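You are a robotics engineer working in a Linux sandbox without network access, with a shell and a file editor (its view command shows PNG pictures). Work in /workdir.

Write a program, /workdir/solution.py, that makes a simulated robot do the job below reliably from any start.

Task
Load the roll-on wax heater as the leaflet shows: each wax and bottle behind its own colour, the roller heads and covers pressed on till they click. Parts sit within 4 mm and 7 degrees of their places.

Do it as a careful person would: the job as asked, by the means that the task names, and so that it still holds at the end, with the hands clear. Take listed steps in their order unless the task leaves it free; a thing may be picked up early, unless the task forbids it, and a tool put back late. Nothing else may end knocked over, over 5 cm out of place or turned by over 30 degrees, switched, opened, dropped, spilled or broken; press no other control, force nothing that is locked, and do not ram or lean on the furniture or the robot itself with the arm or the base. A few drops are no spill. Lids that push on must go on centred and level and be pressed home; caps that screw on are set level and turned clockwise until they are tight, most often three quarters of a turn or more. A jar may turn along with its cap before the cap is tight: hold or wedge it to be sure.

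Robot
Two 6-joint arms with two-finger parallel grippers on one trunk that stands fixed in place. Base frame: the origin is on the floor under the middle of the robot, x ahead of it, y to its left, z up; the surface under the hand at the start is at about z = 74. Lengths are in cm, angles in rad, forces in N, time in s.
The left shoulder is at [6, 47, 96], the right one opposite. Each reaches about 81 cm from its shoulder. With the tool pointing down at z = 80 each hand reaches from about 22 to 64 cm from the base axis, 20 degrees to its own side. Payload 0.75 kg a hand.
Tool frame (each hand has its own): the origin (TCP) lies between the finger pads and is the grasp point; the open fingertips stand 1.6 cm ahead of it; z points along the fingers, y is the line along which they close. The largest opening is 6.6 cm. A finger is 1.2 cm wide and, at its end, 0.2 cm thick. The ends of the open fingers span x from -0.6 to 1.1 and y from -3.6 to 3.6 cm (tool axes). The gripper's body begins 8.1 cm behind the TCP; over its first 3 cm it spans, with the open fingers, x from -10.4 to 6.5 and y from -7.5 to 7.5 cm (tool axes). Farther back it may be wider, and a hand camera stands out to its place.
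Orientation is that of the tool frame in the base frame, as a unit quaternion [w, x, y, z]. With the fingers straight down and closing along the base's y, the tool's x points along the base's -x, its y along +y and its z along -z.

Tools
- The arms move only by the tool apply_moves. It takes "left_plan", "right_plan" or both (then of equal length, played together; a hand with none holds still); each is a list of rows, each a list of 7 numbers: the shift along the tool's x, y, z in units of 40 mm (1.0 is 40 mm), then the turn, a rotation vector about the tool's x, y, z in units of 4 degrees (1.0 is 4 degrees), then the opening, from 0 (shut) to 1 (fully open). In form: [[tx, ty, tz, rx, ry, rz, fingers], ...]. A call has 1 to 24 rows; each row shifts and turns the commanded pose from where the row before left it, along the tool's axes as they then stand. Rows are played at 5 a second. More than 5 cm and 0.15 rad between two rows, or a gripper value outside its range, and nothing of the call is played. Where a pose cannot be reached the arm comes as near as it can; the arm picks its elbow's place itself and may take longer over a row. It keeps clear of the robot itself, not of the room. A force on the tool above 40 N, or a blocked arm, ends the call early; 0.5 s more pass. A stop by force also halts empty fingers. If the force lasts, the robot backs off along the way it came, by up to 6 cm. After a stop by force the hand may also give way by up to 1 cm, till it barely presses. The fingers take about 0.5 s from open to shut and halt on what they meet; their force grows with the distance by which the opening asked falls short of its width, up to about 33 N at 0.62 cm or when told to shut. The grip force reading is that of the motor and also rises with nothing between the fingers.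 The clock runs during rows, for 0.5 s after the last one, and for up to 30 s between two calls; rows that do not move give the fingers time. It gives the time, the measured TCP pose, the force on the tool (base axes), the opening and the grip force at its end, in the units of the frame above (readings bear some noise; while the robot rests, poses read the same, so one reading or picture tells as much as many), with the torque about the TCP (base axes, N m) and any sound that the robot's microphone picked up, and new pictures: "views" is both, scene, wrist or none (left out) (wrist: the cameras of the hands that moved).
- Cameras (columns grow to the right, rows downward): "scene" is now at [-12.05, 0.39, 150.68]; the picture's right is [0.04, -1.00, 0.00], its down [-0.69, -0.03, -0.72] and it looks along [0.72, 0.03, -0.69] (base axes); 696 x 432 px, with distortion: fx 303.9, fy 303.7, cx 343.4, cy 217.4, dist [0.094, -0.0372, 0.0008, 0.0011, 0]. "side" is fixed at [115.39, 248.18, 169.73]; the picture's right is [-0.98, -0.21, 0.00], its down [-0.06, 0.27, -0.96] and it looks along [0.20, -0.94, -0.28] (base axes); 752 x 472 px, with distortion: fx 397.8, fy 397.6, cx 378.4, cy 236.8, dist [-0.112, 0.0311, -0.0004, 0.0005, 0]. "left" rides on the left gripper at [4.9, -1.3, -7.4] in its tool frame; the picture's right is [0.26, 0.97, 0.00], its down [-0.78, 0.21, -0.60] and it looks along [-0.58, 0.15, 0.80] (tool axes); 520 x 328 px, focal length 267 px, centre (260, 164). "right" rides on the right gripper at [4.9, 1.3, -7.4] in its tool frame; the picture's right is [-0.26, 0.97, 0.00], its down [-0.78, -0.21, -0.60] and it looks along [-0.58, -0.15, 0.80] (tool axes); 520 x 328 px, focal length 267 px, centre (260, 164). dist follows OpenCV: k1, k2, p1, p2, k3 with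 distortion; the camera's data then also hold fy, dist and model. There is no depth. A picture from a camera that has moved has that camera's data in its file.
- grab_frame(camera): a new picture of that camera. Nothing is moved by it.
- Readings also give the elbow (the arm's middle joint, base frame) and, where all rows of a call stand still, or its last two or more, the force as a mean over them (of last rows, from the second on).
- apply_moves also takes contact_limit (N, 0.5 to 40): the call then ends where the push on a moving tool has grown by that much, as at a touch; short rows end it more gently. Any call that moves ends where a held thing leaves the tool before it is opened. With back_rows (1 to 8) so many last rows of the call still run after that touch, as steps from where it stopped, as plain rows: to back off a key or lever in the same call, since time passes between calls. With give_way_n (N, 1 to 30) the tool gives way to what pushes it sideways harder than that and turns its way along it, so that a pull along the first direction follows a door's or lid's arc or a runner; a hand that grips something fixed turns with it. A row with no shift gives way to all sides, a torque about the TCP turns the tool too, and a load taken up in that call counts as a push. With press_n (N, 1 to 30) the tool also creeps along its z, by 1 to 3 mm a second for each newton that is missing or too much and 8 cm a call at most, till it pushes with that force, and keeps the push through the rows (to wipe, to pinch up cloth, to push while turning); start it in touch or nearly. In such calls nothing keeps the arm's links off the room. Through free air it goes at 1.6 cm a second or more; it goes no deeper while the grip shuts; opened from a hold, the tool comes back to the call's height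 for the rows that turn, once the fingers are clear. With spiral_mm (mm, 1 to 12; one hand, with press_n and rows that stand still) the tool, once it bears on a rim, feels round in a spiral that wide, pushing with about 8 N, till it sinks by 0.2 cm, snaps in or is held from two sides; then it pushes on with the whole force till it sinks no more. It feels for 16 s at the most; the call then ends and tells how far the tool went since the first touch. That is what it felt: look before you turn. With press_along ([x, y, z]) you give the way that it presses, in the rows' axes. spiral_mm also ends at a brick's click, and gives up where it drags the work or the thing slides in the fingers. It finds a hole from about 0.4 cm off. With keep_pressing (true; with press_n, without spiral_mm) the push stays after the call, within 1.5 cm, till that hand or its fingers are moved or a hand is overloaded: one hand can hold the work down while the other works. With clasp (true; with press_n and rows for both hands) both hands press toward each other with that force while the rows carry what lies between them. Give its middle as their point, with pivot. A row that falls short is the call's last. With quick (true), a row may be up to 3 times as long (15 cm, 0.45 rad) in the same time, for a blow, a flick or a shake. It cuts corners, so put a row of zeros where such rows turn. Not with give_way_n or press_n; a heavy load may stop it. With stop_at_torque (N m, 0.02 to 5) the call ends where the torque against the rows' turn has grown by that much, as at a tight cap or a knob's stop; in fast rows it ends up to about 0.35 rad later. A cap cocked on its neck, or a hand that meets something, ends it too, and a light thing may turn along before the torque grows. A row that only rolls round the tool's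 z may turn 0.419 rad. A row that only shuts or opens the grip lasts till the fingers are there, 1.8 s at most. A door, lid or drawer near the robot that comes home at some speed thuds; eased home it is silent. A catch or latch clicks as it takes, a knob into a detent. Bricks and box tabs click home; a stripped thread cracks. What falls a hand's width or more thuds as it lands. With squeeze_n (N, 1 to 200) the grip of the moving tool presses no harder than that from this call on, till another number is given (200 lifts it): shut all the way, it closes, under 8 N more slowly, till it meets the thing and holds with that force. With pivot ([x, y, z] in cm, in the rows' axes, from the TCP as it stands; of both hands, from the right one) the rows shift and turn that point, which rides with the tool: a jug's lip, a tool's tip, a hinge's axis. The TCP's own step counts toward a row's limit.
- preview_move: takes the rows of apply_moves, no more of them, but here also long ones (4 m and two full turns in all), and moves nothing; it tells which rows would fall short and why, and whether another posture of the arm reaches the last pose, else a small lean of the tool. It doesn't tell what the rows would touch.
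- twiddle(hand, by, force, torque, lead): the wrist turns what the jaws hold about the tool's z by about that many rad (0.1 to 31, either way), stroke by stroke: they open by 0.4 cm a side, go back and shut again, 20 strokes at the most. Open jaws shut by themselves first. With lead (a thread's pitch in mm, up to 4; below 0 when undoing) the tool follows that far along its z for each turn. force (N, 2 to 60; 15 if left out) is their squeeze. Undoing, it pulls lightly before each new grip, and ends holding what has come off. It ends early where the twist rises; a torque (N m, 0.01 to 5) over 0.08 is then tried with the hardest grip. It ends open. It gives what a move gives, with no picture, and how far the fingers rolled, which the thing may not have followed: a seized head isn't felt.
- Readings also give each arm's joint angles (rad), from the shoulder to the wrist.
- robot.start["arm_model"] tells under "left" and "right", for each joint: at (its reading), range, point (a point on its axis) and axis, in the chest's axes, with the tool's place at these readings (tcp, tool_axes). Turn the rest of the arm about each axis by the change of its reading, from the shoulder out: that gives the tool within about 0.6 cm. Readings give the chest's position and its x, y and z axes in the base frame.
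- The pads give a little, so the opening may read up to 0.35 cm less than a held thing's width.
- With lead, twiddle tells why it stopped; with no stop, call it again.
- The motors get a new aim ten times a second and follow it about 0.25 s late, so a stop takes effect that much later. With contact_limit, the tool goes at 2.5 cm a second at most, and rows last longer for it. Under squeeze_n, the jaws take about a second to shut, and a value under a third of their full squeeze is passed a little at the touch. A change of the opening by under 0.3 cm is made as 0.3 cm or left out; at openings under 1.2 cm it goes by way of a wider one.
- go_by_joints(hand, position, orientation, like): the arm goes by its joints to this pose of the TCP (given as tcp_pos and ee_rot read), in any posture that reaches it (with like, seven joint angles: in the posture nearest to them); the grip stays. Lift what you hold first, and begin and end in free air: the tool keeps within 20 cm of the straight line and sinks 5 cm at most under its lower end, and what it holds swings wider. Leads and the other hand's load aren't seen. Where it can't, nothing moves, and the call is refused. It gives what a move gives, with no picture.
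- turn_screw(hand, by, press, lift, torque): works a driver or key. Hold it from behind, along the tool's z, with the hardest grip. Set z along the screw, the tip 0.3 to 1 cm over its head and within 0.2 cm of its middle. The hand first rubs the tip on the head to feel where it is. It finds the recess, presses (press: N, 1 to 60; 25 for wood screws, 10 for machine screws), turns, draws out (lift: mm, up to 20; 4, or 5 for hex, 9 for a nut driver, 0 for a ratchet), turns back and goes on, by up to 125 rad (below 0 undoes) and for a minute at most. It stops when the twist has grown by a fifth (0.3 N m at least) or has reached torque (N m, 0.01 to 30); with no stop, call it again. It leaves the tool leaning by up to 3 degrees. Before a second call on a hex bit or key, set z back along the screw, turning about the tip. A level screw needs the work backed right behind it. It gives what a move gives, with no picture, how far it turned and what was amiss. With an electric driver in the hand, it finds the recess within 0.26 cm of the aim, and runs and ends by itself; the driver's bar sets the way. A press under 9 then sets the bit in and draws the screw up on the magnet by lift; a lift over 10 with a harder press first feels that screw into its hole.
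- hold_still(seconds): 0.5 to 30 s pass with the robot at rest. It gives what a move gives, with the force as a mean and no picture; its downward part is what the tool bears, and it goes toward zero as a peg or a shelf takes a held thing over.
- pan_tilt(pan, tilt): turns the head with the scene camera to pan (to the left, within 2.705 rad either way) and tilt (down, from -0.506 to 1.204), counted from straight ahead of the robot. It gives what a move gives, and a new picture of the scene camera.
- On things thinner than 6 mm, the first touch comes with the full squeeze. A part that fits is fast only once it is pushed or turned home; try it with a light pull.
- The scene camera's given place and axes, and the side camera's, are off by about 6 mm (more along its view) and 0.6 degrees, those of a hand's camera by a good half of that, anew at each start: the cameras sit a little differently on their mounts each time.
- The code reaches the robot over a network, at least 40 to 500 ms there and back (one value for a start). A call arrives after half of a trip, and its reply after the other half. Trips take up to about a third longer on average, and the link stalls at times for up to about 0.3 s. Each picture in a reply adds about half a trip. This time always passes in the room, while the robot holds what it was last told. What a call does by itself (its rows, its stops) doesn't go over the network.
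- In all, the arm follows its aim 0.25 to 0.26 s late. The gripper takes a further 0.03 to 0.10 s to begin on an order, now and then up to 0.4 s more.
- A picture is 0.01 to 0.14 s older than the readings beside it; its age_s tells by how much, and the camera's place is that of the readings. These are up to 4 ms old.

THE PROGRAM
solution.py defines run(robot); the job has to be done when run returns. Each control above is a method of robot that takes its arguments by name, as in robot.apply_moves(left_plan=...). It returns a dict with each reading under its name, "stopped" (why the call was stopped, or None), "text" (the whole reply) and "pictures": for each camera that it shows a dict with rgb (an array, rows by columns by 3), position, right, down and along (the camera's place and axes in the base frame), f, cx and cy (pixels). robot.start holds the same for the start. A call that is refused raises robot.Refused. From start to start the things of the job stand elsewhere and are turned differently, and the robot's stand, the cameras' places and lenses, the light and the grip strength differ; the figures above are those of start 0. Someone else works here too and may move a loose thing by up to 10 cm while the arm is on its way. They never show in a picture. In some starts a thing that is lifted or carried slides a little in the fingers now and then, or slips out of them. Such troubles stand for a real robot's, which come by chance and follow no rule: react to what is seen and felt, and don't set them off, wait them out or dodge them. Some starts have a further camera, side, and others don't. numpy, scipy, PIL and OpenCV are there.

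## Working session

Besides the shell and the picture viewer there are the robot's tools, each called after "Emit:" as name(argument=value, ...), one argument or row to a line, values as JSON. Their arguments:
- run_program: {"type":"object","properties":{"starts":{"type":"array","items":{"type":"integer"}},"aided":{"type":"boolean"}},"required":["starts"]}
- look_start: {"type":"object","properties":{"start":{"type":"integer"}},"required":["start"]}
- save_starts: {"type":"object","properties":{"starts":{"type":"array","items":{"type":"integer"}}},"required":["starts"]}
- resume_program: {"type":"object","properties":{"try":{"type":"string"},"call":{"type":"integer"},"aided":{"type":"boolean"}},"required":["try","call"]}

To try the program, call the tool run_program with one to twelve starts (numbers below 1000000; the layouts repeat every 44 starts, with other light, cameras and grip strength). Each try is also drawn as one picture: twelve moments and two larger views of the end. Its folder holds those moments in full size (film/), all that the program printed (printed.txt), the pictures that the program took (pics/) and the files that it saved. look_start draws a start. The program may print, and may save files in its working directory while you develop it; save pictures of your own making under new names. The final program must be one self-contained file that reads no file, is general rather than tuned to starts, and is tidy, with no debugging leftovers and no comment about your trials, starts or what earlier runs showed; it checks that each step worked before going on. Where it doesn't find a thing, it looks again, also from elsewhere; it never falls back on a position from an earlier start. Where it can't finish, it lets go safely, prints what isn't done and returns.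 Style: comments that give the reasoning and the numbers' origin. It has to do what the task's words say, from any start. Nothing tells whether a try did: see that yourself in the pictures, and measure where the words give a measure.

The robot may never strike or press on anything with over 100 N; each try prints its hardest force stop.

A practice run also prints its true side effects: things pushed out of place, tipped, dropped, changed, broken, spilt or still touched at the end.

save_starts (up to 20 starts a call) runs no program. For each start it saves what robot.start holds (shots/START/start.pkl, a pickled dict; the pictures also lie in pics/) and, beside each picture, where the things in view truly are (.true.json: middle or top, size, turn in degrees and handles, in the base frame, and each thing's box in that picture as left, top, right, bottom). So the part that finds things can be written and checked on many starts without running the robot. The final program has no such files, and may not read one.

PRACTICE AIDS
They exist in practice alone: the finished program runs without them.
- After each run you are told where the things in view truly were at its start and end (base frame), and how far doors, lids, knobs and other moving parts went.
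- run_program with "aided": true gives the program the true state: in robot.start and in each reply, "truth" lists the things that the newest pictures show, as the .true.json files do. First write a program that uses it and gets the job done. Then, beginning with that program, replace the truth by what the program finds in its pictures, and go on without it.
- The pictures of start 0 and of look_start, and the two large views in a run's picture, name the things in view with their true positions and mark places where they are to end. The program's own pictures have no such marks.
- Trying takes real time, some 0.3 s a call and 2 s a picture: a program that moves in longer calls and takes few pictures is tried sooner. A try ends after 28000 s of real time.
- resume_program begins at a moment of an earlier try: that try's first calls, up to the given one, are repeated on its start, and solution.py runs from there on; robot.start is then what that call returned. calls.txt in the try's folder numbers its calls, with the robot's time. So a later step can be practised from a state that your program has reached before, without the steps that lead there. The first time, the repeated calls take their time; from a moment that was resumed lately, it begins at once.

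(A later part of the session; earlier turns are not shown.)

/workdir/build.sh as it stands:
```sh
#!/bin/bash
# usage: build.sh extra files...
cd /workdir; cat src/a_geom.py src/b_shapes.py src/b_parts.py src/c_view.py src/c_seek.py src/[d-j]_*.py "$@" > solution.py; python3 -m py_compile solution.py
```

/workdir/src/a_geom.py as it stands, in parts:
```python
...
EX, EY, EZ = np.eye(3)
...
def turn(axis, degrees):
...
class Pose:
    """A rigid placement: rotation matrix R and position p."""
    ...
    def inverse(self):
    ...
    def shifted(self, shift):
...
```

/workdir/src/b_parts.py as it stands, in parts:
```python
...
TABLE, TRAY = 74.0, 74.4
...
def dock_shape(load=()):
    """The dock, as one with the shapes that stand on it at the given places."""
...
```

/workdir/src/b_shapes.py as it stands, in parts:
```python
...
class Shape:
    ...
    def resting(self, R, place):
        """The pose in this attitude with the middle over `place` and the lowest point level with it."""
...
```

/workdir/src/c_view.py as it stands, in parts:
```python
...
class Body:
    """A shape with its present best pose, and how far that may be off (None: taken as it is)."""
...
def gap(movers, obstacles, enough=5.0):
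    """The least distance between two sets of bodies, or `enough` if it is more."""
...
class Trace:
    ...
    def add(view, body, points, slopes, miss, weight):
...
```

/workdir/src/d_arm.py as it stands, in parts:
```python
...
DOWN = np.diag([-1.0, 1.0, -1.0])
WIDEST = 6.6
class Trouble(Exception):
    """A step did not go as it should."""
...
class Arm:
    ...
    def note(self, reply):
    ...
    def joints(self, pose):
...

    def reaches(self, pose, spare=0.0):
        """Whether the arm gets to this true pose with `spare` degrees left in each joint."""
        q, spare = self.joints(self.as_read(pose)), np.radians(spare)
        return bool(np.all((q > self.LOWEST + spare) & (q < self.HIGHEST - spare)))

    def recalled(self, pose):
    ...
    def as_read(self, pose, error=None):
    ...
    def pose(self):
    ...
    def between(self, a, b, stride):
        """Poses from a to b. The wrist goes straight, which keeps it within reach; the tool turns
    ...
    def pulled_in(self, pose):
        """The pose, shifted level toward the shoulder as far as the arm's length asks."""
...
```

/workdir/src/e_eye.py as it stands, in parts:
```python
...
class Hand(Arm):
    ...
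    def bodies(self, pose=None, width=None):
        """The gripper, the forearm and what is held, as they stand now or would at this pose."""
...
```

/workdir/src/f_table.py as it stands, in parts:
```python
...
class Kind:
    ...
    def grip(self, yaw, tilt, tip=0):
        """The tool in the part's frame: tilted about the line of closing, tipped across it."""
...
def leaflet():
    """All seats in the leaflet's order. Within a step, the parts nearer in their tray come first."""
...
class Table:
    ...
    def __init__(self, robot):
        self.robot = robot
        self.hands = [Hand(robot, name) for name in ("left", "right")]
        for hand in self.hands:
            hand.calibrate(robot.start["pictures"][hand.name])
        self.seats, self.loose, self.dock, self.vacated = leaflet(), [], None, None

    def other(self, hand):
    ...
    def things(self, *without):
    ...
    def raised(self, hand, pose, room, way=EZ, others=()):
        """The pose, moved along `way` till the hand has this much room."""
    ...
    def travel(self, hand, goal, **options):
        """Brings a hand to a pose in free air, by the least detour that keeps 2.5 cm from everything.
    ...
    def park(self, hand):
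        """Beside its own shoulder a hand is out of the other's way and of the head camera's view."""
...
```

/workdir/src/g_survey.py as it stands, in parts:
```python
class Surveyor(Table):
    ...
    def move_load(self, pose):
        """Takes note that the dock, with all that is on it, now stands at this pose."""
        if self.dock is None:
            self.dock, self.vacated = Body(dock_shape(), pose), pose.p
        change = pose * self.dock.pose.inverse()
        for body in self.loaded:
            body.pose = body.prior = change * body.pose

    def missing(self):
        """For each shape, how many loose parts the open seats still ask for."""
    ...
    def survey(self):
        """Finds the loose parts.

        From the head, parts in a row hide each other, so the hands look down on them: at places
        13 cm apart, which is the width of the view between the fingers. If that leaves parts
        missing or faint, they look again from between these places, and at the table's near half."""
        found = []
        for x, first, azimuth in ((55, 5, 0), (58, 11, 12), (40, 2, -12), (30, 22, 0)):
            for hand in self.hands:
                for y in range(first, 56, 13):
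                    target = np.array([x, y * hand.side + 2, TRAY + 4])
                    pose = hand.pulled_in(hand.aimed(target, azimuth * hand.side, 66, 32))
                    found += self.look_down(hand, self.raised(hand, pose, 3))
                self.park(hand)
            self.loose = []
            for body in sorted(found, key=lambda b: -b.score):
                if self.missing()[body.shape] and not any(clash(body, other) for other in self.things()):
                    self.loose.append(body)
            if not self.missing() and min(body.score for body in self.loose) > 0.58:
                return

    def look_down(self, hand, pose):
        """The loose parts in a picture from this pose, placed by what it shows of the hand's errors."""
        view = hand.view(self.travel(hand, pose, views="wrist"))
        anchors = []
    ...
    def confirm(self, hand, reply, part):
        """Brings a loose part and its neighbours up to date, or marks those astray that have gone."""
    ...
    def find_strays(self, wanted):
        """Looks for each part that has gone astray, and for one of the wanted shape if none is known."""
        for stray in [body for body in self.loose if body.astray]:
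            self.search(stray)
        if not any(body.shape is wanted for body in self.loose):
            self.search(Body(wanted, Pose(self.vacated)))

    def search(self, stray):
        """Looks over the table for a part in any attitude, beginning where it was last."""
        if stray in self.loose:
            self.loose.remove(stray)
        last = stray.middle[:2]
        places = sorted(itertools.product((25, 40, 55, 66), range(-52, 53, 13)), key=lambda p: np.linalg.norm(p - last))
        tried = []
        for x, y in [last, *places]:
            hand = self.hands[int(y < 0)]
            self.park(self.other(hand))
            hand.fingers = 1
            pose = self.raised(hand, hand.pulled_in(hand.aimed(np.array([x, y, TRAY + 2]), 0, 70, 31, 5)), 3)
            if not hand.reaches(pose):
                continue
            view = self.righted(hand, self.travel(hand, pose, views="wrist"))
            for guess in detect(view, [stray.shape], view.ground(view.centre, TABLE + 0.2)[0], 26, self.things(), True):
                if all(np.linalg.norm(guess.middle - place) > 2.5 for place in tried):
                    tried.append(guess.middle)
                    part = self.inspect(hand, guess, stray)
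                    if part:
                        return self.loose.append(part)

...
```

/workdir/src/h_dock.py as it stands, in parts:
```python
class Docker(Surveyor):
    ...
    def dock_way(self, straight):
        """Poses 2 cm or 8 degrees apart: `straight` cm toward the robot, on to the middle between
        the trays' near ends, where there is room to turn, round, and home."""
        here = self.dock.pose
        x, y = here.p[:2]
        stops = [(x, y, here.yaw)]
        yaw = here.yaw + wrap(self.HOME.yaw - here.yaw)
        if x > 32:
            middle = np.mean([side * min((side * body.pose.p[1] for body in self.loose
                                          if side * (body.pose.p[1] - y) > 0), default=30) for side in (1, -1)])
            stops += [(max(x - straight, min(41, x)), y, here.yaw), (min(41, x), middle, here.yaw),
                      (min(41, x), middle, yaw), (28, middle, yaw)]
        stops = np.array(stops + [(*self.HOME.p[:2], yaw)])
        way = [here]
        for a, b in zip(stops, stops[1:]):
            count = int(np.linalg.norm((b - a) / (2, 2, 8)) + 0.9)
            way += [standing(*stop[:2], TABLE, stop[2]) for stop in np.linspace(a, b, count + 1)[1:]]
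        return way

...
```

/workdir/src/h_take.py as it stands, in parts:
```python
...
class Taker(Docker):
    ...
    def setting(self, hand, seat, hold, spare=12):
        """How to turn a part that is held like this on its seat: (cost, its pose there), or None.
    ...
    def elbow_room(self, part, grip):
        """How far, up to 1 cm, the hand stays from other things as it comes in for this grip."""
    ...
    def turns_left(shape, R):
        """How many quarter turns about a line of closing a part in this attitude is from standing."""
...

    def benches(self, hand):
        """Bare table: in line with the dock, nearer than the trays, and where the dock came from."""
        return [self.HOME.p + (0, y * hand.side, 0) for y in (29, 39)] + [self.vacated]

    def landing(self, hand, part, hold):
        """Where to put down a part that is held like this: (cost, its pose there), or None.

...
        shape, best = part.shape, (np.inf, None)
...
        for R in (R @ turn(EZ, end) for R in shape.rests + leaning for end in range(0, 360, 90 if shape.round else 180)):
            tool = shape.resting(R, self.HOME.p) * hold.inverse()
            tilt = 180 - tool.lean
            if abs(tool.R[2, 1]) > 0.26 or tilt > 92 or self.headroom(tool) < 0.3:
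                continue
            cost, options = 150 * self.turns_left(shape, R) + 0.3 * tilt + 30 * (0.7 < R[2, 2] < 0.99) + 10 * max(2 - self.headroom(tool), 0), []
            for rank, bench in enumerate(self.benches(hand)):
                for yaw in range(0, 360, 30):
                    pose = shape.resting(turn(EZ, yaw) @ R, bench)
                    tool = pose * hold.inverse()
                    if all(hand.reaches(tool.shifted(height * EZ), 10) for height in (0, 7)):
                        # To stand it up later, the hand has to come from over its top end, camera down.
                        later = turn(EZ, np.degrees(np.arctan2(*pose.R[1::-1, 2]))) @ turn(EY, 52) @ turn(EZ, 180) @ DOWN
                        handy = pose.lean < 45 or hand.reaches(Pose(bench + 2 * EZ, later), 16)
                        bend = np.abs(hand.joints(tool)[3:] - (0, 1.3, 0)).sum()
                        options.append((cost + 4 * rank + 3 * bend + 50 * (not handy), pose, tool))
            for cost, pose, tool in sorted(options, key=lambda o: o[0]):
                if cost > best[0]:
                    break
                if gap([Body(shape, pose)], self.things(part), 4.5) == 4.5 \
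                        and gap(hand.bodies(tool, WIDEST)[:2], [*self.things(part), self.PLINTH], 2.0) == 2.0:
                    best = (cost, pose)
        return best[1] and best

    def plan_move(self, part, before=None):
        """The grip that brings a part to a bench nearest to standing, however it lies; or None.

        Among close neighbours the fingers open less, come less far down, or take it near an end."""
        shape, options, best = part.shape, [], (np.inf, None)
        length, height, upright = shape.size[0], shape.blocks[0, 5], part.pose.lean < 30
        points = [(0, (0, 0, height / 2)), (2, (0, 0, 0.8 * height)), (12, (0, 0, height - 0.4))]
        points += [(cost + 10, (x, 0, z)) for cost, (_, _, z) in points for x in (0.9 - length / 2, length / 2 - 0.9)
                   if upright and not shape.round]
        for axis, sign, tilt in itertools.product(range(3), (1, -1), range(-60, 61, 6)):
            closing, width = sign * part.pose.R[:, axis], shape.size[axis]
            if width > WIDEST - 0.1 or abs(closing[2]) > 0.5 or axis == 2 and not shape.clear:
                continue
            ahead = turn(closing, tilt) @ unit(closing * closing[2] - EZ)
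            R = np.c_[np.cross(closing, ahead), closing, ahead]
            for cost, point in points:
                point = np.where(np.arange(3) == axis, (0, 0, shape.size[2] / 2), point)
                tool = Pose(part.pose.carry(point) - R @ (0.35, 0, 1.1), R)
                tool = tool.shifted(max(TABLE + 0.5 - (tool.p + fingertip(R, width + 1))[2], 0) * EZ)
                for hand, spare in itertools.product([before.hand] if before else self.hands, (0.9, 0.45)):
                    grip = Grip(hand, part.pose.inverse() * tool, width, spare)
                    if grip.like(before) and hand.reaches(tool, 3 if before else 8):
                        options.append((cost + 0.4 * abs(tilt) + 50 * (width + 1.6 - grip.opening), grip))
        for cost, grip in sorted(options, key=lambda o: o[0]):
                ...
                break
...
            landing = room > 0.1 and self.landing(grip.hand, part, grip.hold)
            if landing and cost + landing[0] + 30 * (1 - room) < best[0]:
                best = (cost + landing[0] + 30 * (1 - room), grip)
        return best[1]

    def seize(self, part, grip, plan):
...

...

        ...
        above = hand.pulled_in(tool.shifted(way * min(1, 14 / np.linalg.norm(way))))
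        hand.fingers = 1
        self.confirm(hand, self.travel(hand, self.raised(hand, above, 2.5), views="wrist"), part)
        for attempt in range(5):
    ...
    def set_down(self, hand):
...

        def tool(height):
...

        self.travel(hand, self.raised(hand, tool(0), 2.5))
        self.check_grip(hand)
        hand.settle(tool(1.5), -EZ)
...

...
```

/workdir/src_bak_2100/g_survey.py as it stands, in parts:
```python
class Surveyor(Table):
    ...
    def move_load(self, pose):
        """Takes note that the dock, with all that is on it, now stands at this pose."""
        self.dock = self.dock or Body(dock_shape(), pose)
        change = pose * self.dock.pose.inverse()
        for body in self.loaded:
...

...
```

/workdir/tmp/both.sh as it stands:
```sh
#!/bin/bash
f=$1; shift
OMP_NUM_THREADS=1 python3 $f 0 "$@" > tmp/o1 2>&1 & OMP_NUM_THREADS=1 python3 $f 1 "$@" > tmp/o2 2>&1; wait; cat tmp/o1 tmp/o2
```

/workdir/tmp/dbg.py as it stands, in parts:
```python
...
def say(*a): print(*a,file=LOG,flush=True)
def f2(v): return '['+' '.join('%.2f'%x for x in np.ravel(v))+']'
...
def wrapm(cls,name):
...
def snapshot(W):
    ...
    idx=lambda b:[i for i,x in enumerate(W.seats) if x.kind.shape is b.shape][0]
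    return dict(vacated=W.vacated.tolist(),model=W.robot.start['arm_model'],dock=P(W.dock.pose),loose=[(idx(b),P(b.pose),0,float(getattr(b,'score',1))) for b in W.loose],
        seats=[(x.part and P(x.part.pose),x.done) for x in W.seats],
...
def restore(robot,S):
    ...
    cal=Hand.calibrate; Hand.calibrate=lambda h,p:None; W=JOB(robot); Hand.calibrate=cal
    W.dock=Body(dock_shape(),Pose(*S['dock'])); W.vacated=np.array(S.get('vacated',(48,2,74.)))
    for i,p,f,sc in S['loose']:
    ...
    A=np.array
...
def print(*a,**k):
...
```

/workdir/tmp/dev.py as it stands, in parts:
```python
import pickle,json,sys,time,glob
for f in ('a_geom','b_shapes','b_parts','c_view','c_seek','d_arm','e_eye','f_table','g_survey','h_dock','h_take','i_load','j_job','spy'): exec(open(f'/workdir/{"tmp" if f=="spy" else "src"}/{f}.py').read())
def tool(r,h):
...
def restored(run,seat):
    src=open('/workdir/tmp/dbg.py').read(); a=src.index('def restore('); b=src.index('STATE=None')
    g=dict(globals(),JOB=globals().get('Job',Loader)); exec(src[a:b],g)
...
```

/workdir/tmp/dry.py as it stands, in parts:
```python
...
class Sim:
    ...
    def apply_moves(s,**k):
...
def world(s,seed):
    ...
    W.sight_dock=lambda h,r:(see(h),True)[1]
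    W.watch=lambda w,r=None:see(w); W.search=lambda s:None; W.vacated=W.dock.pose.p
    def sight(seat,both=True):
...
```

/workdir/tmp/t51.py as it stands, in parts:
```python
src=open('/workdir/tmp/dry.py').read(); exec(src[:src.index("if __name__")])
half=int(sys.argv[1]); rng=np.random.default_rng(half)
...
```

```bash
cd /workdir && python3 - <<'EOF'
def sub(f,a,b,n=1):
    s=open(f'src/{f}.py').read(); assert s.count(a)>=1,(f,a); open(f'src/{f}.py','w').write(s.replace(a,b) if n==0 else s.replace(a,b,n))
sub('d_arm','''    def reaches(self, pose, spare=0.0):
        """Whether the arm gets to this true pose with `spare` degrees left in each joint."""
        q, spare = self.joints(self.as_read(pose)), np.radians(spare)
        return bool(np.all((q > self.LOWEST + spare) & (q < self.HIGHEST - spare)))
''','''    def leeway(self, pose):
        """How many degrees are left at this true pose to the joint that is nearest to its limit."""
        q = self.joints(self.as_read(pose))
        return np.degrees(np.minimum(q - self.LOWEST, self.HIGHEST - q).min())

    def reaches(self, pose, spare=0.0):
        return self.leeway(pose) > spare
''')
s=open('src/h_take.py').read()
a=s.index('    def benches('); b=s.index('    def landing(')
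s=s[:a]+'''    def benches(self, hand):
        """Bare table: in the 40 cm wide aisle that the dock came from, and nearer than the trays."""
        return [np.array([x, y, TABLE]) for x, y in (
            (42, self.aisle + 13 * hand.side), (42, self.aisle), (29, 29 * hand.side), (29, 39 * hand.side))]

'''+s[b:]
a=s.index('                    if all(hand.reaches(tool.shifted(height * EZ), 10)'); b=s.index('            for cost, pose, tool in sorted')
s=s[:a]+'''                    leeway = min(hand.leeway(tool.shifted(height * EZ)) for height in (0, 6))
                    if leeway > 3:
                        # To stand it up later, a hand has to come from over its top end, camera down.
                        later = turn(EZ, np.degrees(np.arctan2(*pose.R[1::-1, 2]))) @ turn(EY, 52) @ turn(EZ, 180) @ DOWN
                        handy = 20 if pose.lean < 45 else max(h.leeway(Pose(bench + 2 * EZ, later)) for h in self.hands)
                        options.append((cost + 4 * rank + 2 * max(20 - leeway, 0) + 3 * np.clip(20 - handy, 0, 20), pose, tool))
'''+s[b:]
s=s.replace("gap([Body(shape, pose)], self.things(part), 4.5) == 4.5","gap([Body(shape, pose)], self.things(part), 3.5) == 3.5").replace("3 if before else 8","1 if before else 4")
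open('src/h_take.py','w').write(s)
sub('f_table','self.seats, self.loose, self.dock, self.vacated = leaflet(), [], None, None','self.seats, self.loose, self.dock, self.aisle = leaflet(), [], None, 0')
sub('g_survey','''        if self.dock is None:
            self.dock, self.vacated = Body(dock_shape(), pose), pose.p
''','''        self.dock = self.dock or Body(dock_shape(), pose)
''')
sub('g_survey','Body(wanted, Pose(self.vacated))','Body(wanted, Pose((45, self.aisle, TABLE)))')
sub('g_survey','''            if not self.missing() and min(body.score for body in self.loose) > 0.58:
                return
''','''            if not self.missing() and min(body.score for body in self.loose) > 0.58:
                break
        # The dock stands in an aisle between the two trays.
        ys = np.array([body.pose.p[1] for body in self.loose]) - self.dock.pose.p[1]
        self.aisle = self.dock.pose.p[1] + (ys[ys > 0].min(initial=32) + ys[ys < 0].max(initial=-32)) / 2
''')
sub('h_dock','''            middle = np.mean([side * min((side * body.pose.p[1] for body in self.loose
                                          if side * (body.pose.p[1] - y) > 0), default=30) for side in (1, -1)])
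            stops += [(max(x - straight, min(41, x)), y, here.yaw), (min(41, x), middle, here.yaw),
                      (min(41, x), middle, yaw), (28, middle, yaw)]
''','''            stops += [(max(x - straight, min(41, x)), y, here.yaw), (min(41, x), self.aisle, here.yaw),
                      (min(41, x), self.aisle, yaw), (28, self.aisle, yaw)]
''')
s=open('tmp/dry.py').read().replace("W.vacated=W.dock.pose.p","ys=np.array([b.pose.p[1] for b in W.loose])-W.dock.pose.p[1]; W.aisle=W.dock.pose.p[1]+(ys[ys>0].min()+ys[ys<0].max())/2; W.half=(ys[ys>0].min()-ys[ys<0].max())/2"); open('tmp/dry.py','w').write(s)
s=open('tmp/dbg.py').read().replace("vacated=W.vacated.tolist()","aisle=float(W.aisle)").replace("W.vacated=np.array(S.get('vacated',(48,2,74.)))","W.aisle=S.get('aisle',0)"); open('tmp/dbg.py','w').write(s)
EOF
python3 -c "
src=open('/workdir/tmp/dry.py').read(); exec(src[:src.index('if __name__')])
print([(round(W.aisle),round(W.half),round(W.dock.pose.p[1]-W.aisle)) for s in range(40) for W in [world(s,0)]])"
timeout 550 tmp/both.sh tmp/t51.py 30 | sort | sed 's/ gap//; s/tilt //g; s/lean /L/g' | cut -c1-150
```

```text
[(-6, 27, 0), (-6, 27, 1), (-1, 27, 5), (-2, 27, 0), (4, 27, -1), (-1, 27, 1), (4, 27, 0), (3, 27, 5), (-2, 26, 2), (4, 27, -1), (4, 27, 3), (9, 27, -2), (-6, 26, -2), (-1, 27, 1), (14, 27, 0), (4, 27, 0), (4, 26, 0), (-1, 27, 3), (4, 27, -3), (-6, 27, 1), (-5, 26, -2), (4, 27, 0), (5, 26, -1), (-1, 27, 5), (-6, 27, 0), (-1, 27, 4), (13, 26, 1), (4, 27, -2), (-6, 27, 2), (4, 27, -1), (0, 26, 1), (4, 27, 0), (13, 27, -3), (4, 27, 1), (14, 27, 3), (4, 27, -3), (0, 26, 0), (-1, 27, 4), (9, 27, 1), (4, 27, 1)]
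bottle rest 1 at [33.12 37.86] 5.0: | l w3.2 36>54 L0 y13 4s OK
bottle rest 1 at [37.78 4.75] 1.4: | l w3.2 0>0 L90 y13 1s | l w3.2 36>54 L0 y13 4s OK
bottle rest 1 at [39.73 29.92] 5.0: | l w3.2 36>54 L0 y17 4s OK
bottle rest 1 at [42.83 22.99] 5.0: | l w3.2 36>54 L0 y27 3s OK
bottle rest 1 at [45.80 15.21] 5.0: | l w3.2 36>54 L0 y12 4s OK
bottle rest 1 at [47.65 27.69] 5.0: | l w3.2 36>54 L0 y7 4s OK
bottle rest 1 at [53.34 25.22] 5.0: [a pose is beyond the left arm's reach @['seize', 'settle', 'go']]
bottle rest 1 at [57.17 37.21] 5.0: | l w3.2 36>60 L0 y7 3s OK
bottle rest 1 at [57.59 1.82] 5.0: | l w3.2 48>48 L0 y26 0s OK
bottle rest 1 at [57.62 5.17] 5.0: | l w3.2 30>54 L0 y17 2s OK
bottle rest 1 at [59.33 43.27] 5.0: | l w3.2 6>6 L90 y7 1s | l w3.2 36>54 L0 y7 4s OK
bottle rest 1 at [59.97 11.80] 5.0: NO PLAN
cartridge rest 1 at [41.52 -12.33] 5.0: | r w5.0 36>54 L0 y-19 4s OK
cartridge rest 1 at [44.24 -1.24] 5.0: | l w5.0 24>66 L0 y17 3s OK
cartridge rest 1 at [46.46 -41.28] 1.1: | r w5.0 36>54 L0 y-9 3s OK
cartridge rest 1 at [46.71 -44.78] 1.2: | r w5.0 36>54 L0 y-14 3s OK
cartridge rest 1 at [47.12 -36.46] 5.0: | r w5.0 0>90 L0 y-29 1s OK
cartridge rest 1 at [54.45 -3.00] 5.0: | r w5.0 24>18 L90 y-19 0s | r w5.0 24>66 L0 y-19 3s OK
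cartridge rest 2 at [25.10 -38.58] 5.0: | r w2.4 30>60 L0 y-4 1s OK
cartridge rest 2 at [35.33 -34.59] 5.0: | r w2.4 36>54 L0 y1 1s OK
cartridge rest 2 at [38.61 -6.08] 3.0: | r w2.4 24>66 L0 y-9 4s OK
cartridge rest 2 at [42.63 -0.75] 4.4: | r w2.4 0>90 L0 y-4 3s OK
cartridge rest 2 at [52.55 -10.77] 5.0: NO PLAN
cartridge rest 2 at [58.50 -6.69] 5.0: NO PLAN
cover rest 1 at [34.18 33.77] 5.0: | l w6.4 18>72 L0 y4 8s OK
cover rest 1 at [35.09 26.38] 4.7: | l w5.85 30>60 L90 y12 9s | l w3.8 0>0 L90 y12 11s | l w3.8 0>0 L90 y12 11s | l w3.8 0>0 L90 y12 11s | l w3.8 0>0 
cover rest 1 at [35.45 30.24] 5.0: | l w6.4 18>72 L0 y5 7s OK
cover rest 1 at [37.52 25.72] 5.0: | l w5.85 42>48 L90 y17 7s | l w3.8 36>54 L0 y4 3s OK
cover rest 1 at [39.51 33.05] 5.0: | l w5.85 36>54 L90 y17 6s | l w3.8 24>66 L0 y17 3s OK
cover rest 1 at [39.79 1.27] 3.0: | r w6.4 18>72 L0 y-2 6s OK
cover rest 1 at [49.43 5.79] 5.0: | l w5.85 6>6 L90 y17 1s | l w6.4 18>72 L0 y4 9s OK
cover rest 2 at [29.36 33.01] 5.0: | l w3.8 36>54 L0 y12 4s OK
cover rest 2 at [39.80 26.53] 5.0: | l w3.8 24>66 L0 y4 3s OK
cover rest 2 at [45.75 11.70] 5.0: | l w3.8 0>0 L90 y17 7s | l w3.8 0>0 L90 y17 9s | l w3.8 0>0 L90 y17 9s | l w3.8 0>0 L90 y17 10s | l w3.8 0>0 L90 y
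cover rest 2 at [56.68 0.76] 5.0: | l w3.8 42>48 L0 y22 1s OK
cover rest 2 at [57.32 11.98] 5.0: | l w3.8 42>48 L0 y17 2s OK
hand piece rest 1 at [25.99 32.36] 5.0: | l w6.4 12>78 L0 y-1 1s OK
hand piece rest 1 at [31.71 36.11] 5.0: | l w6.4 18>78 L0 y39 1s OK
hand piece rest 1 at [43.06 5.21] 5.0: | l w6.4 0>0 L90 y7 1s | l w6.4 12>78 L0 y39 1s OK
hand piece rest 1 at [54.09 2.82] 5.0: | r w6.4 30>66 L0 y13 0s OK
hand piece rest 2 at [45.89 41.30] 1.0: | l w3.8 0>78 L0 y39 5s OK
hand piece rest 2 at [50.53 24.46] 5.0: [a pose is beyond the left arm's reach @['seize', 'settle', 'go']]
hand piece rest 2 at [58.27 6.49] 5.0: | l w3.8 24>18 L90 y17 1s | l w3.8 42>48 L0 y17 3s OK
hand piece rest 2 at [59.33 30.85] 5.0: | l w3.8 36>54 L0 y26 3s OK
hand piece rest 3 at [32.04 44.47] 3.3: | l w3.8 48>42 L90 y17 4s | l w3.8 24>66 L0 y4 4s OK
hand piece rest 3 at [32.95 28.04] 5.0: | l w3.8 30>60 L90 y-1 6s | r w3.8 30>60 L0 y-14 4s OK
hand piece rest 3 at [40.41 42.96] 2.6: | l w6.4 60>30 L90 y12 8s | l w6.4 18>12 L90 y12 2s | l w6.4 18>12 L90 y12 2s | l w6.4 18>72 L0 y-1 2s OK
hand piece rest 3 at [58.88 0.66] 5.0: [a pose is beyond the left arm's reach @['seize', 'meets', 'go']]
roller head rest 1 at [33.46 -39.97] 5.0: | r w5.0 0>0 L111 y-13 1s | r w5.0 36>47 L28 y-13 7s OK
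roller head rest 1 at [51.52 -22.38] 2.4: | r w5.0 36>53 L28 y-14 7s OK
roller head rest 1 at [52.87 -10.38] 5.0: | r w5.0 36>47 L28 y-15 2s OK
roller head rest 1 at [58.77 -18.07] 4.8: | r w5.0 6>6 L111 y-13 2s | r w5.0 0>0 L111 y-13 4s | r w5.0 36>47 L28 y-13 6s OK
roller head rest 2 at [32.53 -28.77] 5.0: | r w2.4 60>30 L0 y-9 3s OK
roller head rest 2 at [34.99 -33.67] 5.0: | r w2.4 36>54 L0 y1 4s OK
roller head rest 2 at [36.54 -35.48] 5.0: | r w2.4 60>30 L0 y-9 3s OK
roller head rest 3 at [31.15 -38.84] 5.0: | r w5.0 54>10 L111 y-13 4s | r w5.0 36>47 L28 y-13 5s OK
roller head rest 3 at [31.87 -44.83] 5.0: | r w2.4 36>54 L90 y4 4s | l w2.4 60>30 L0 y4 5s OK
roller head rest 3 at [35.86 -21.86] 3.7: | r w5.0 36>32 L111 y4 7s | l w5.0 54>29 L28 y29 9s OK
roller head rest 3 at [41.08 -2.81] 5.0: | r w5.0 30>38 L111 y4 6s | l w5.0 54>29 L28 y29 8s OK
roller head rest 3 at [53.78 -21.60] 3.2: | r w5.0 12>52 L111 y1 5s | l w5.0 54>29 L28 y27 8s OK
```

```bash
cd /workdir && python3 - <<'EOF'
s=open('src/h_take.py').read()
a=s.index('    def landing('); b=s.index('    def plan_move(')
s=s[:a]+'''    def awkwardness(self, part, pose):
        """What it would cost to stand a part up from this pose, coming from over its top end."""
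        if pose.lean < 45:
            return 0
        R = turn(EZ, np.degrees(np.arctan2(*pose.R[1::-1, 2]))) @ turn(EY, 50) @ turn(EZ, 180) @ DOWN
        tool = Pose(Body(part.shape, pose).middle, R)
        return min([3 * max(20 - hand.leeway(tool), 0) for hand in self.hands if hand.reaches(tool)
                    and gap(hand.bodies(tool, WIDEST)[:2], self.things(part), 2) == 2], default=70)

    def landing(self, hand, part, hold):
        """Where to put down a part that is held like this: (cost, its pose there), or None.

        A squat part need not be turned all the way: from 28 degrees it falls upright by itself."""
        shape, options, best = part.shape, [], (np.inf, None)
        leaning = [turn(EX, lean) for lean in (-28, 28) if shape.size[2] < 1.3 * shape.size[1]]
        for R in (R @ turn(EZ, end) for R in shape.rests + leaning for end in range(0, 360, 90 if shape.round else 180)):
            tool = shape.resting(R, self.HOME.p) * hold.inverse()
            tilt, headroom = 180 - tool.lean, self.headroom(tool)
            if abs(tool.R[2, 1]) > 0.26 or tilt > 92 or headroom < 0.3:
                continue
            cost = 150 * self.turns_left(shape, R) + 30 * (0.7 < R[2, 2] < 0.99) + tilt ** 2 / 200 + 10 * max(2 - headroom, 0)
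            for (rank, bench), yaw in itertools.product(enumerate(self.benches(hand)), range(0, 360, 30)):
                pose = shape.resting(turn(EZ, yaw) @ R, bench)
                leeway = min(hand.leeway((pose * hold.inverse()).shifted(height * EZ)) for height in (0, 6))
                if leeway > 3:
                    options.append((cost + 4 * rank + 2 * max(20 - leeway, 0), pose))
        for cost, pose in sorted(options, key=lambda o: o[0]):
            if cost >= best[0]:
                break
            cost += self.awkwardness(part, pose)
            if cost < best[0] and gap([Body(shape, pose)], self.things(part), 3.5) == 3.5 \\
                    and gap(hand.bodies(pose * hold.inverse(), WIDEST)[:2], [*self.things(part), self.PLINTH], 2) == 2:
                best = (cost, pose)
        return best[1] and best

'''+s[b:]
s=s.replace('''hand.reaches(tool, 1 if before else 4):
                        options.append((cost + 0.4 * abs(tilt) +''','''all(hand.reaches(tool.shifted(-back * ahead), 1 if before else 4) for back in (0, 5)):
                        options.append((cost + tilt ** 2 / 170 +''')
s=s.replace('''            room = self.headroom(part.pose * grip.tool) > 0.3 and self.elbow_room(part, grip)
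            landing = room > 0.1 and self.landing(grip.hand, part, grip.hold)
            if landing and cost + landing[0] + 30 * (1 - room) < best[0]:
                best = (cost + landing[0] + 30 * (1 - room), grip)
''','''            # Of the grips that differ only in where they take hold, the plainest that has room will do.
            key = (grip.hand, *grip.tool.R.round(2).flat)
            room = key not in tried and self.headroom(part.pose * grip.tool) > 0.3 and self.elbow_room(part, grip)
            if room > 0.1:
                tried.add(key)
                landing = self.landing(grip.hand, part, grip.hold)
                if landing and cost + landing[0] + 30 * (1 - room) < best[0]:
                    best = (cost + landing[0] + 30 * (1 - room), grip)
''').replace("shape, options, best = part.shape, [], (np.inf, None)\n        length,","shape, options, tried, best = part.shape, [], set(), (np.inf, None)\n        length,")
open('src/h_take.py','w').write(s)
EOF
timeout 550 tmp/both.sh tmp/t51.py 30 | sort | sed 's/ gap//; s/tilt //g; s/lean /L/g' | cut -c1-150 | awk '{n=gsub(/\|/,"|")} !/OK$/ || n>2 {print; next} {k++} END{print k, "fine"}'
```

```text
bottle rest 1 at [59.97 11.80] 5.0: NO PLAN
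cartridge rest 1 at [54.45 -3.00] 5.0: | r w5.0 24>18 L90 y-6 1s [the left hand has no free way @['set_down', 'travel']]
cartridge rest 2 at [52.55 -10.77] 5.0: NO PLAN
cartridge rest 2 at [58.50 -6.69] 5.0: NO PLAN
cover rest 1 at [34.18 33.77] 5.0: | l w5.85 54>36 L90 y29 5s | l w3.8 18>12 L90 y29 4s | l w3.8 36>54 L0 y4 4s OK
cover rest 1 at [35.45 30.24] 5.0: | l w5.85 48>42 L90 y29 4s | l w3.8 12>0 L90 y29 4s | l w3.8 0>0 L90 y29 5s | l w3.8 6>0 L90 y29 5s | l w3.8 0>6 L9
cover rest 1 at [37.52 25.72] 5.0: | l w5.85 48>36 L90 y29 5s | l w3.8 18>18 L90 y4 4s | l w3.8 36>54 L0 y4 3s OK
cover rest 2 at [39.80 26.53] 5.0: | l w3.8 12>24 L90 y29 6s | l w3.8 0>6 L90 y29 5s | l w3.8 6>6 L90 y29 5s | l w3.8 6>0 L90 y29 5s | l w3.8 0>6 L90 
hand piece rest 1 at [43.06 5.21] 5.0: | l w6.4 0>0 L90 y7 1s [the right hand has no free way @['set_down', 'travel']]
hand piece rest 2 at [58.27 6.49] 5.0: | l w3.8 24>18 L90 y4 1s [the right hand has no free way @['set_down', 'travel']]
hand piece rest 3 at [58.88 0.66] 5.0: NO PLAN
49 fine
```

```bash
cd /workdir && python3 - <<'EOF'
def sub(f,a,b,n=1):
    s=open(f'src/{f}.py').read(); assert s.count(a)>=1,(f,a); open(f'src/{f}.py','w').write(s.replace(a,b) if n==0 else s.replace(a,b,n))
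sub('h_take','@ turn(EY, 50) @ turn(EZ, 180) @ DOWN','@ turn(EY, 36) @ DOWN')
sub('h_take','''        hand.fingers = 1
        self.confirm(hand, self.travel''','''        if gap(hand.bodies(tool), self.other(hand).bodies(), 8) < 8:
            self.park(self.other(hand))
        hand.fingers = 1
        self.confirm(hand, self.travel''')
sub('h_take','''        self.travel(hand, self.raised(hand, tool(0), 2.5))
''','''        self.park(self.other(hand))
        self.travel(hand, self.raised(hand, tool(0), 2.5))
''')
EOF
timeout 550 tmp/both.sh tmp/t51.py 30 | sort | sed 's/ gap//; s/tilt //g; s/lean /L/g' | cut -c1-150 | awk '{n=gsub(/\|/,"|")} !/OK$/ || n>2 {print; next} {k++} END{print k, "fine"}'
cat > tmp/x7.py <<'EOF'
NSEATS=14; STOP=False
DROPPED=set()
@wrapm(Loader,'put')
def _(old,W,hand,seat):
    k=W.seats.index(seat); seed=int(abs(W.hands[0].mount.p[0])*1e5); rng=np.random.default_rng(seed+k)
    if k in DROPPED or k not in DROPS(seed): return old(W,hand,seat)
    DROPPED.add(k); part=hand.held; st=W.setting(hand,seat,hand.hold,2)
    if not st: return old(W,hand,seat)
    W.park(W.other(hand))
    first=W.raised(hand,st[1].shifted((seat.kind.over+1)*EZ)*hand.hold.inverse(),2.0)
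    way=hand.between(hand.pose,first,3); j=int(rng.uniform(0.1,0.62)*len(way))
    lift=max(0,max(2.5-W.room(hand,p) for p in way[:j+3]))*2.5
    way=[hand.pulled_in(p.shifted(lift*EZ)) for p in way]
    W.travel(hand,way[max(j-2,0)])
    rows=[]
    for i in range(4):
        p=hand.command.shifted(way[j+i-1].p-way[max(j+i-2,0)].p); step=hand.command.inverse()*p
        rows.append([*map(float,step.p/4),0,0,0,0.0 if i<1 else (part.shape.size[1]+0.5)/WIDEST]); hand.command=p
    r=W.robot.apply_moves(**{hand.name+'_plan':rows},views='none'); hand.note(r); hand.aim=hand.read
    if r['stopped']: hand.command=hand.read
    hand.grip(0); say('DROP',seat.name,f2((hand.pose*hand.hold).p),r.get('heard'))
    raise Trouble('injected drop')
DROPS=lambda seed:[(0,3,6,9,12,7),(1,4,7,10,13,5),(2,5,8,11,9,6)][seed%3]
EOF
./build.sh tmp/spy.py tmp/dbg.py tmp/x7.py
```

```text
bottle rest 1 at [59.97 11.80] 5.0: NO PLAN
cartridge rest 2 at [52.55 -10.77] 5.0: NO PLAN
cartridge rest 2 at [58.50 -6.69] 5.0: NO PLAN
cover rest 1 at [34.18 33.77] 5.0: | l w5.85 54>36 L90 y29 5s | l w3.8 6>0 L90 y29 4s | l w3.8 36>48 L0 y4 3s OK
cover rest 1 at [35.45 30.24] 5.0: | l w5.85 48>42 L90 y29 4s | l w3.8 0>0 L90 y18 3s | l w3.8 54>36 L0 y18 2s OK
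cover rest 1 at [37.52 25.72] 5.0: | l w5.85 48>36 L90 y29 4s | l w3.8 0>6 L90 y29 3s | l w3.8 0>6 L90 y29 3s | l w3.8 6>6 L90 y29 3s | l w3.8 6>6 L90
hand piece rest 3 at [32.95 28.04] 5.0: | l w3.8 48>42 L90 y29 2s | l w3.8 6>6 L90 y29 2s | l w3.8 42>48 L0 y12 1s OK
hand piece rest 3 at [58.88 0.66] 5.0: NO PLAN
roller head rest 1 at [58.77 -18.07] 4.8: | r w5.0 18>18 L111 y-29 1s | r w5.0 12>12 L111 y-29 1s | r w5.0 36>47 L28 y-13 1s OK
roller head rest 3 at [31.15 -38.84] 5.0: | r w5.0 42>28 L111 y-29 3s | r w5.0 0>6 L111 y-29 2s | r w5.0 36>47 L28 y-13 0s OK
roller head rest 3 at [31.87 -44.83] 5.0: | r w5.0 42>28 L111 y-29 2s | r w5.0 6>6 L111 y-29 2s | r w5.0 36>47 L28 y-9 0s OK
roller head rest 3 at [35.86 -21.86] 3.7: [the right hand has no free way @['seize', 'travel']]
roller head rest 3 at [41.08 -2.81] 5.0: | l w5.0 24>40 L111 y29 3s | l w5.0 18>12 L111 y29 2s | l w5.0 54>29 L28 y29 2s OK
roller head rest 3 at [53.78 -21.60] 3.2: | r w2.4 54>36 L90 y-29 2s | r w2.4 12>12 L90 y-29 1s | r w2.4 12>12 L90 y-29 1s | r w2.4 12>12 L90 y-29 1s 
46 fine
```

```bash
cd /workdir && ls && wc -l src/*.py && cat build.sh && cat tmp/x7.py
```

```text
__pycache__
build.sh
pics
runs
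shots
solution.py
src
src_bak_1610
src_bak_1800
src_bak_2030
src_bak_2100
start0
tmp
    74 src/a_geom.py
   158 src/b_parts.py
   146 src/b_shapes.py
   136 src/c_seek.py
   343 src/c_view.py
   206 src/d_arm.py
    60 src/e_eye.py
   130 src/f_table.py
   160 src/g_survey.py
   113 src/h_dock.py
   258 src/h_take.py
   237 src/i_load.py
    85 src/j_job.py
  2106 total
#!/bin/bash
# usage: build.sh extra files...
cd /workdir; cat src/a_geom.py src/b_shapes.py src/b_parts.py src/c_view.py src/c_seek.py src/[d-j]_*.py "$@" > solution.py; python3 -m py_compile solution.py
NSEATS=14; STOP=False
DROPPED=set()
@wrapm(Loader,'put')
def _(old,W,hand,seat):
    k=W.seats.index(seat); seed=int(abs(W.hands[0].mount.p[0])*1e5); rng=np.random.default_rng(seed+k)
    if k in DROPPED or k not in DROPS(seed): return old(W,hand,seat)
    DROPPED.add(k); part=hand.held; st=W.setting(hand,seat,hand.hold,2)
    if not st: return old(W,hand,seat)
    W.park(W.other(hand))
    first=W.raised(hand,st[1].shifted((seat.kind.over+1)*EZ)*hand.hold.inverse(),2.0)
    way=hand.between(hand.pose,first,3); j=int(rng.uniform(0.1,0.62)*len(way))
    lift=max(0,max(2.5-W.room(hand,p) for p in way[:j+3]))*2.5
    way=[hand.pulled_in(p.shifted(lift*EZ)) for p in way]
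    W.travel(hand,way[max(j-2,0)])
    rows=[]
    for i in range(4):
        p=hand.command.shifted(way[j+i-1].p-way[max(j+i-2,0)].p); step=hand.command.inverse()*p
        rows.append([*map(float,step.p/4),0,0,0,0.0 if i<1 else (part.shape.size[1]+0.5)/WIDEST]); hand.command=p
    r=W.robot.apply_moves(**{hand.name+'_plan':rows},views='none'); hand.note(r); hand.aim=hand.read
    if r['stopped']: hand.command=hand.read
    hand.grip(0); say('DROP',seat.name,f2((hand.pose*hand.hold).p),r.get('heard'))
    raise Trouble('injected drop')
DROPS=lambda seed:[(0,3,6,9,12,7),(1,4,7,10,13,5),(2,5,8,11,9,6)][seed%3]
```

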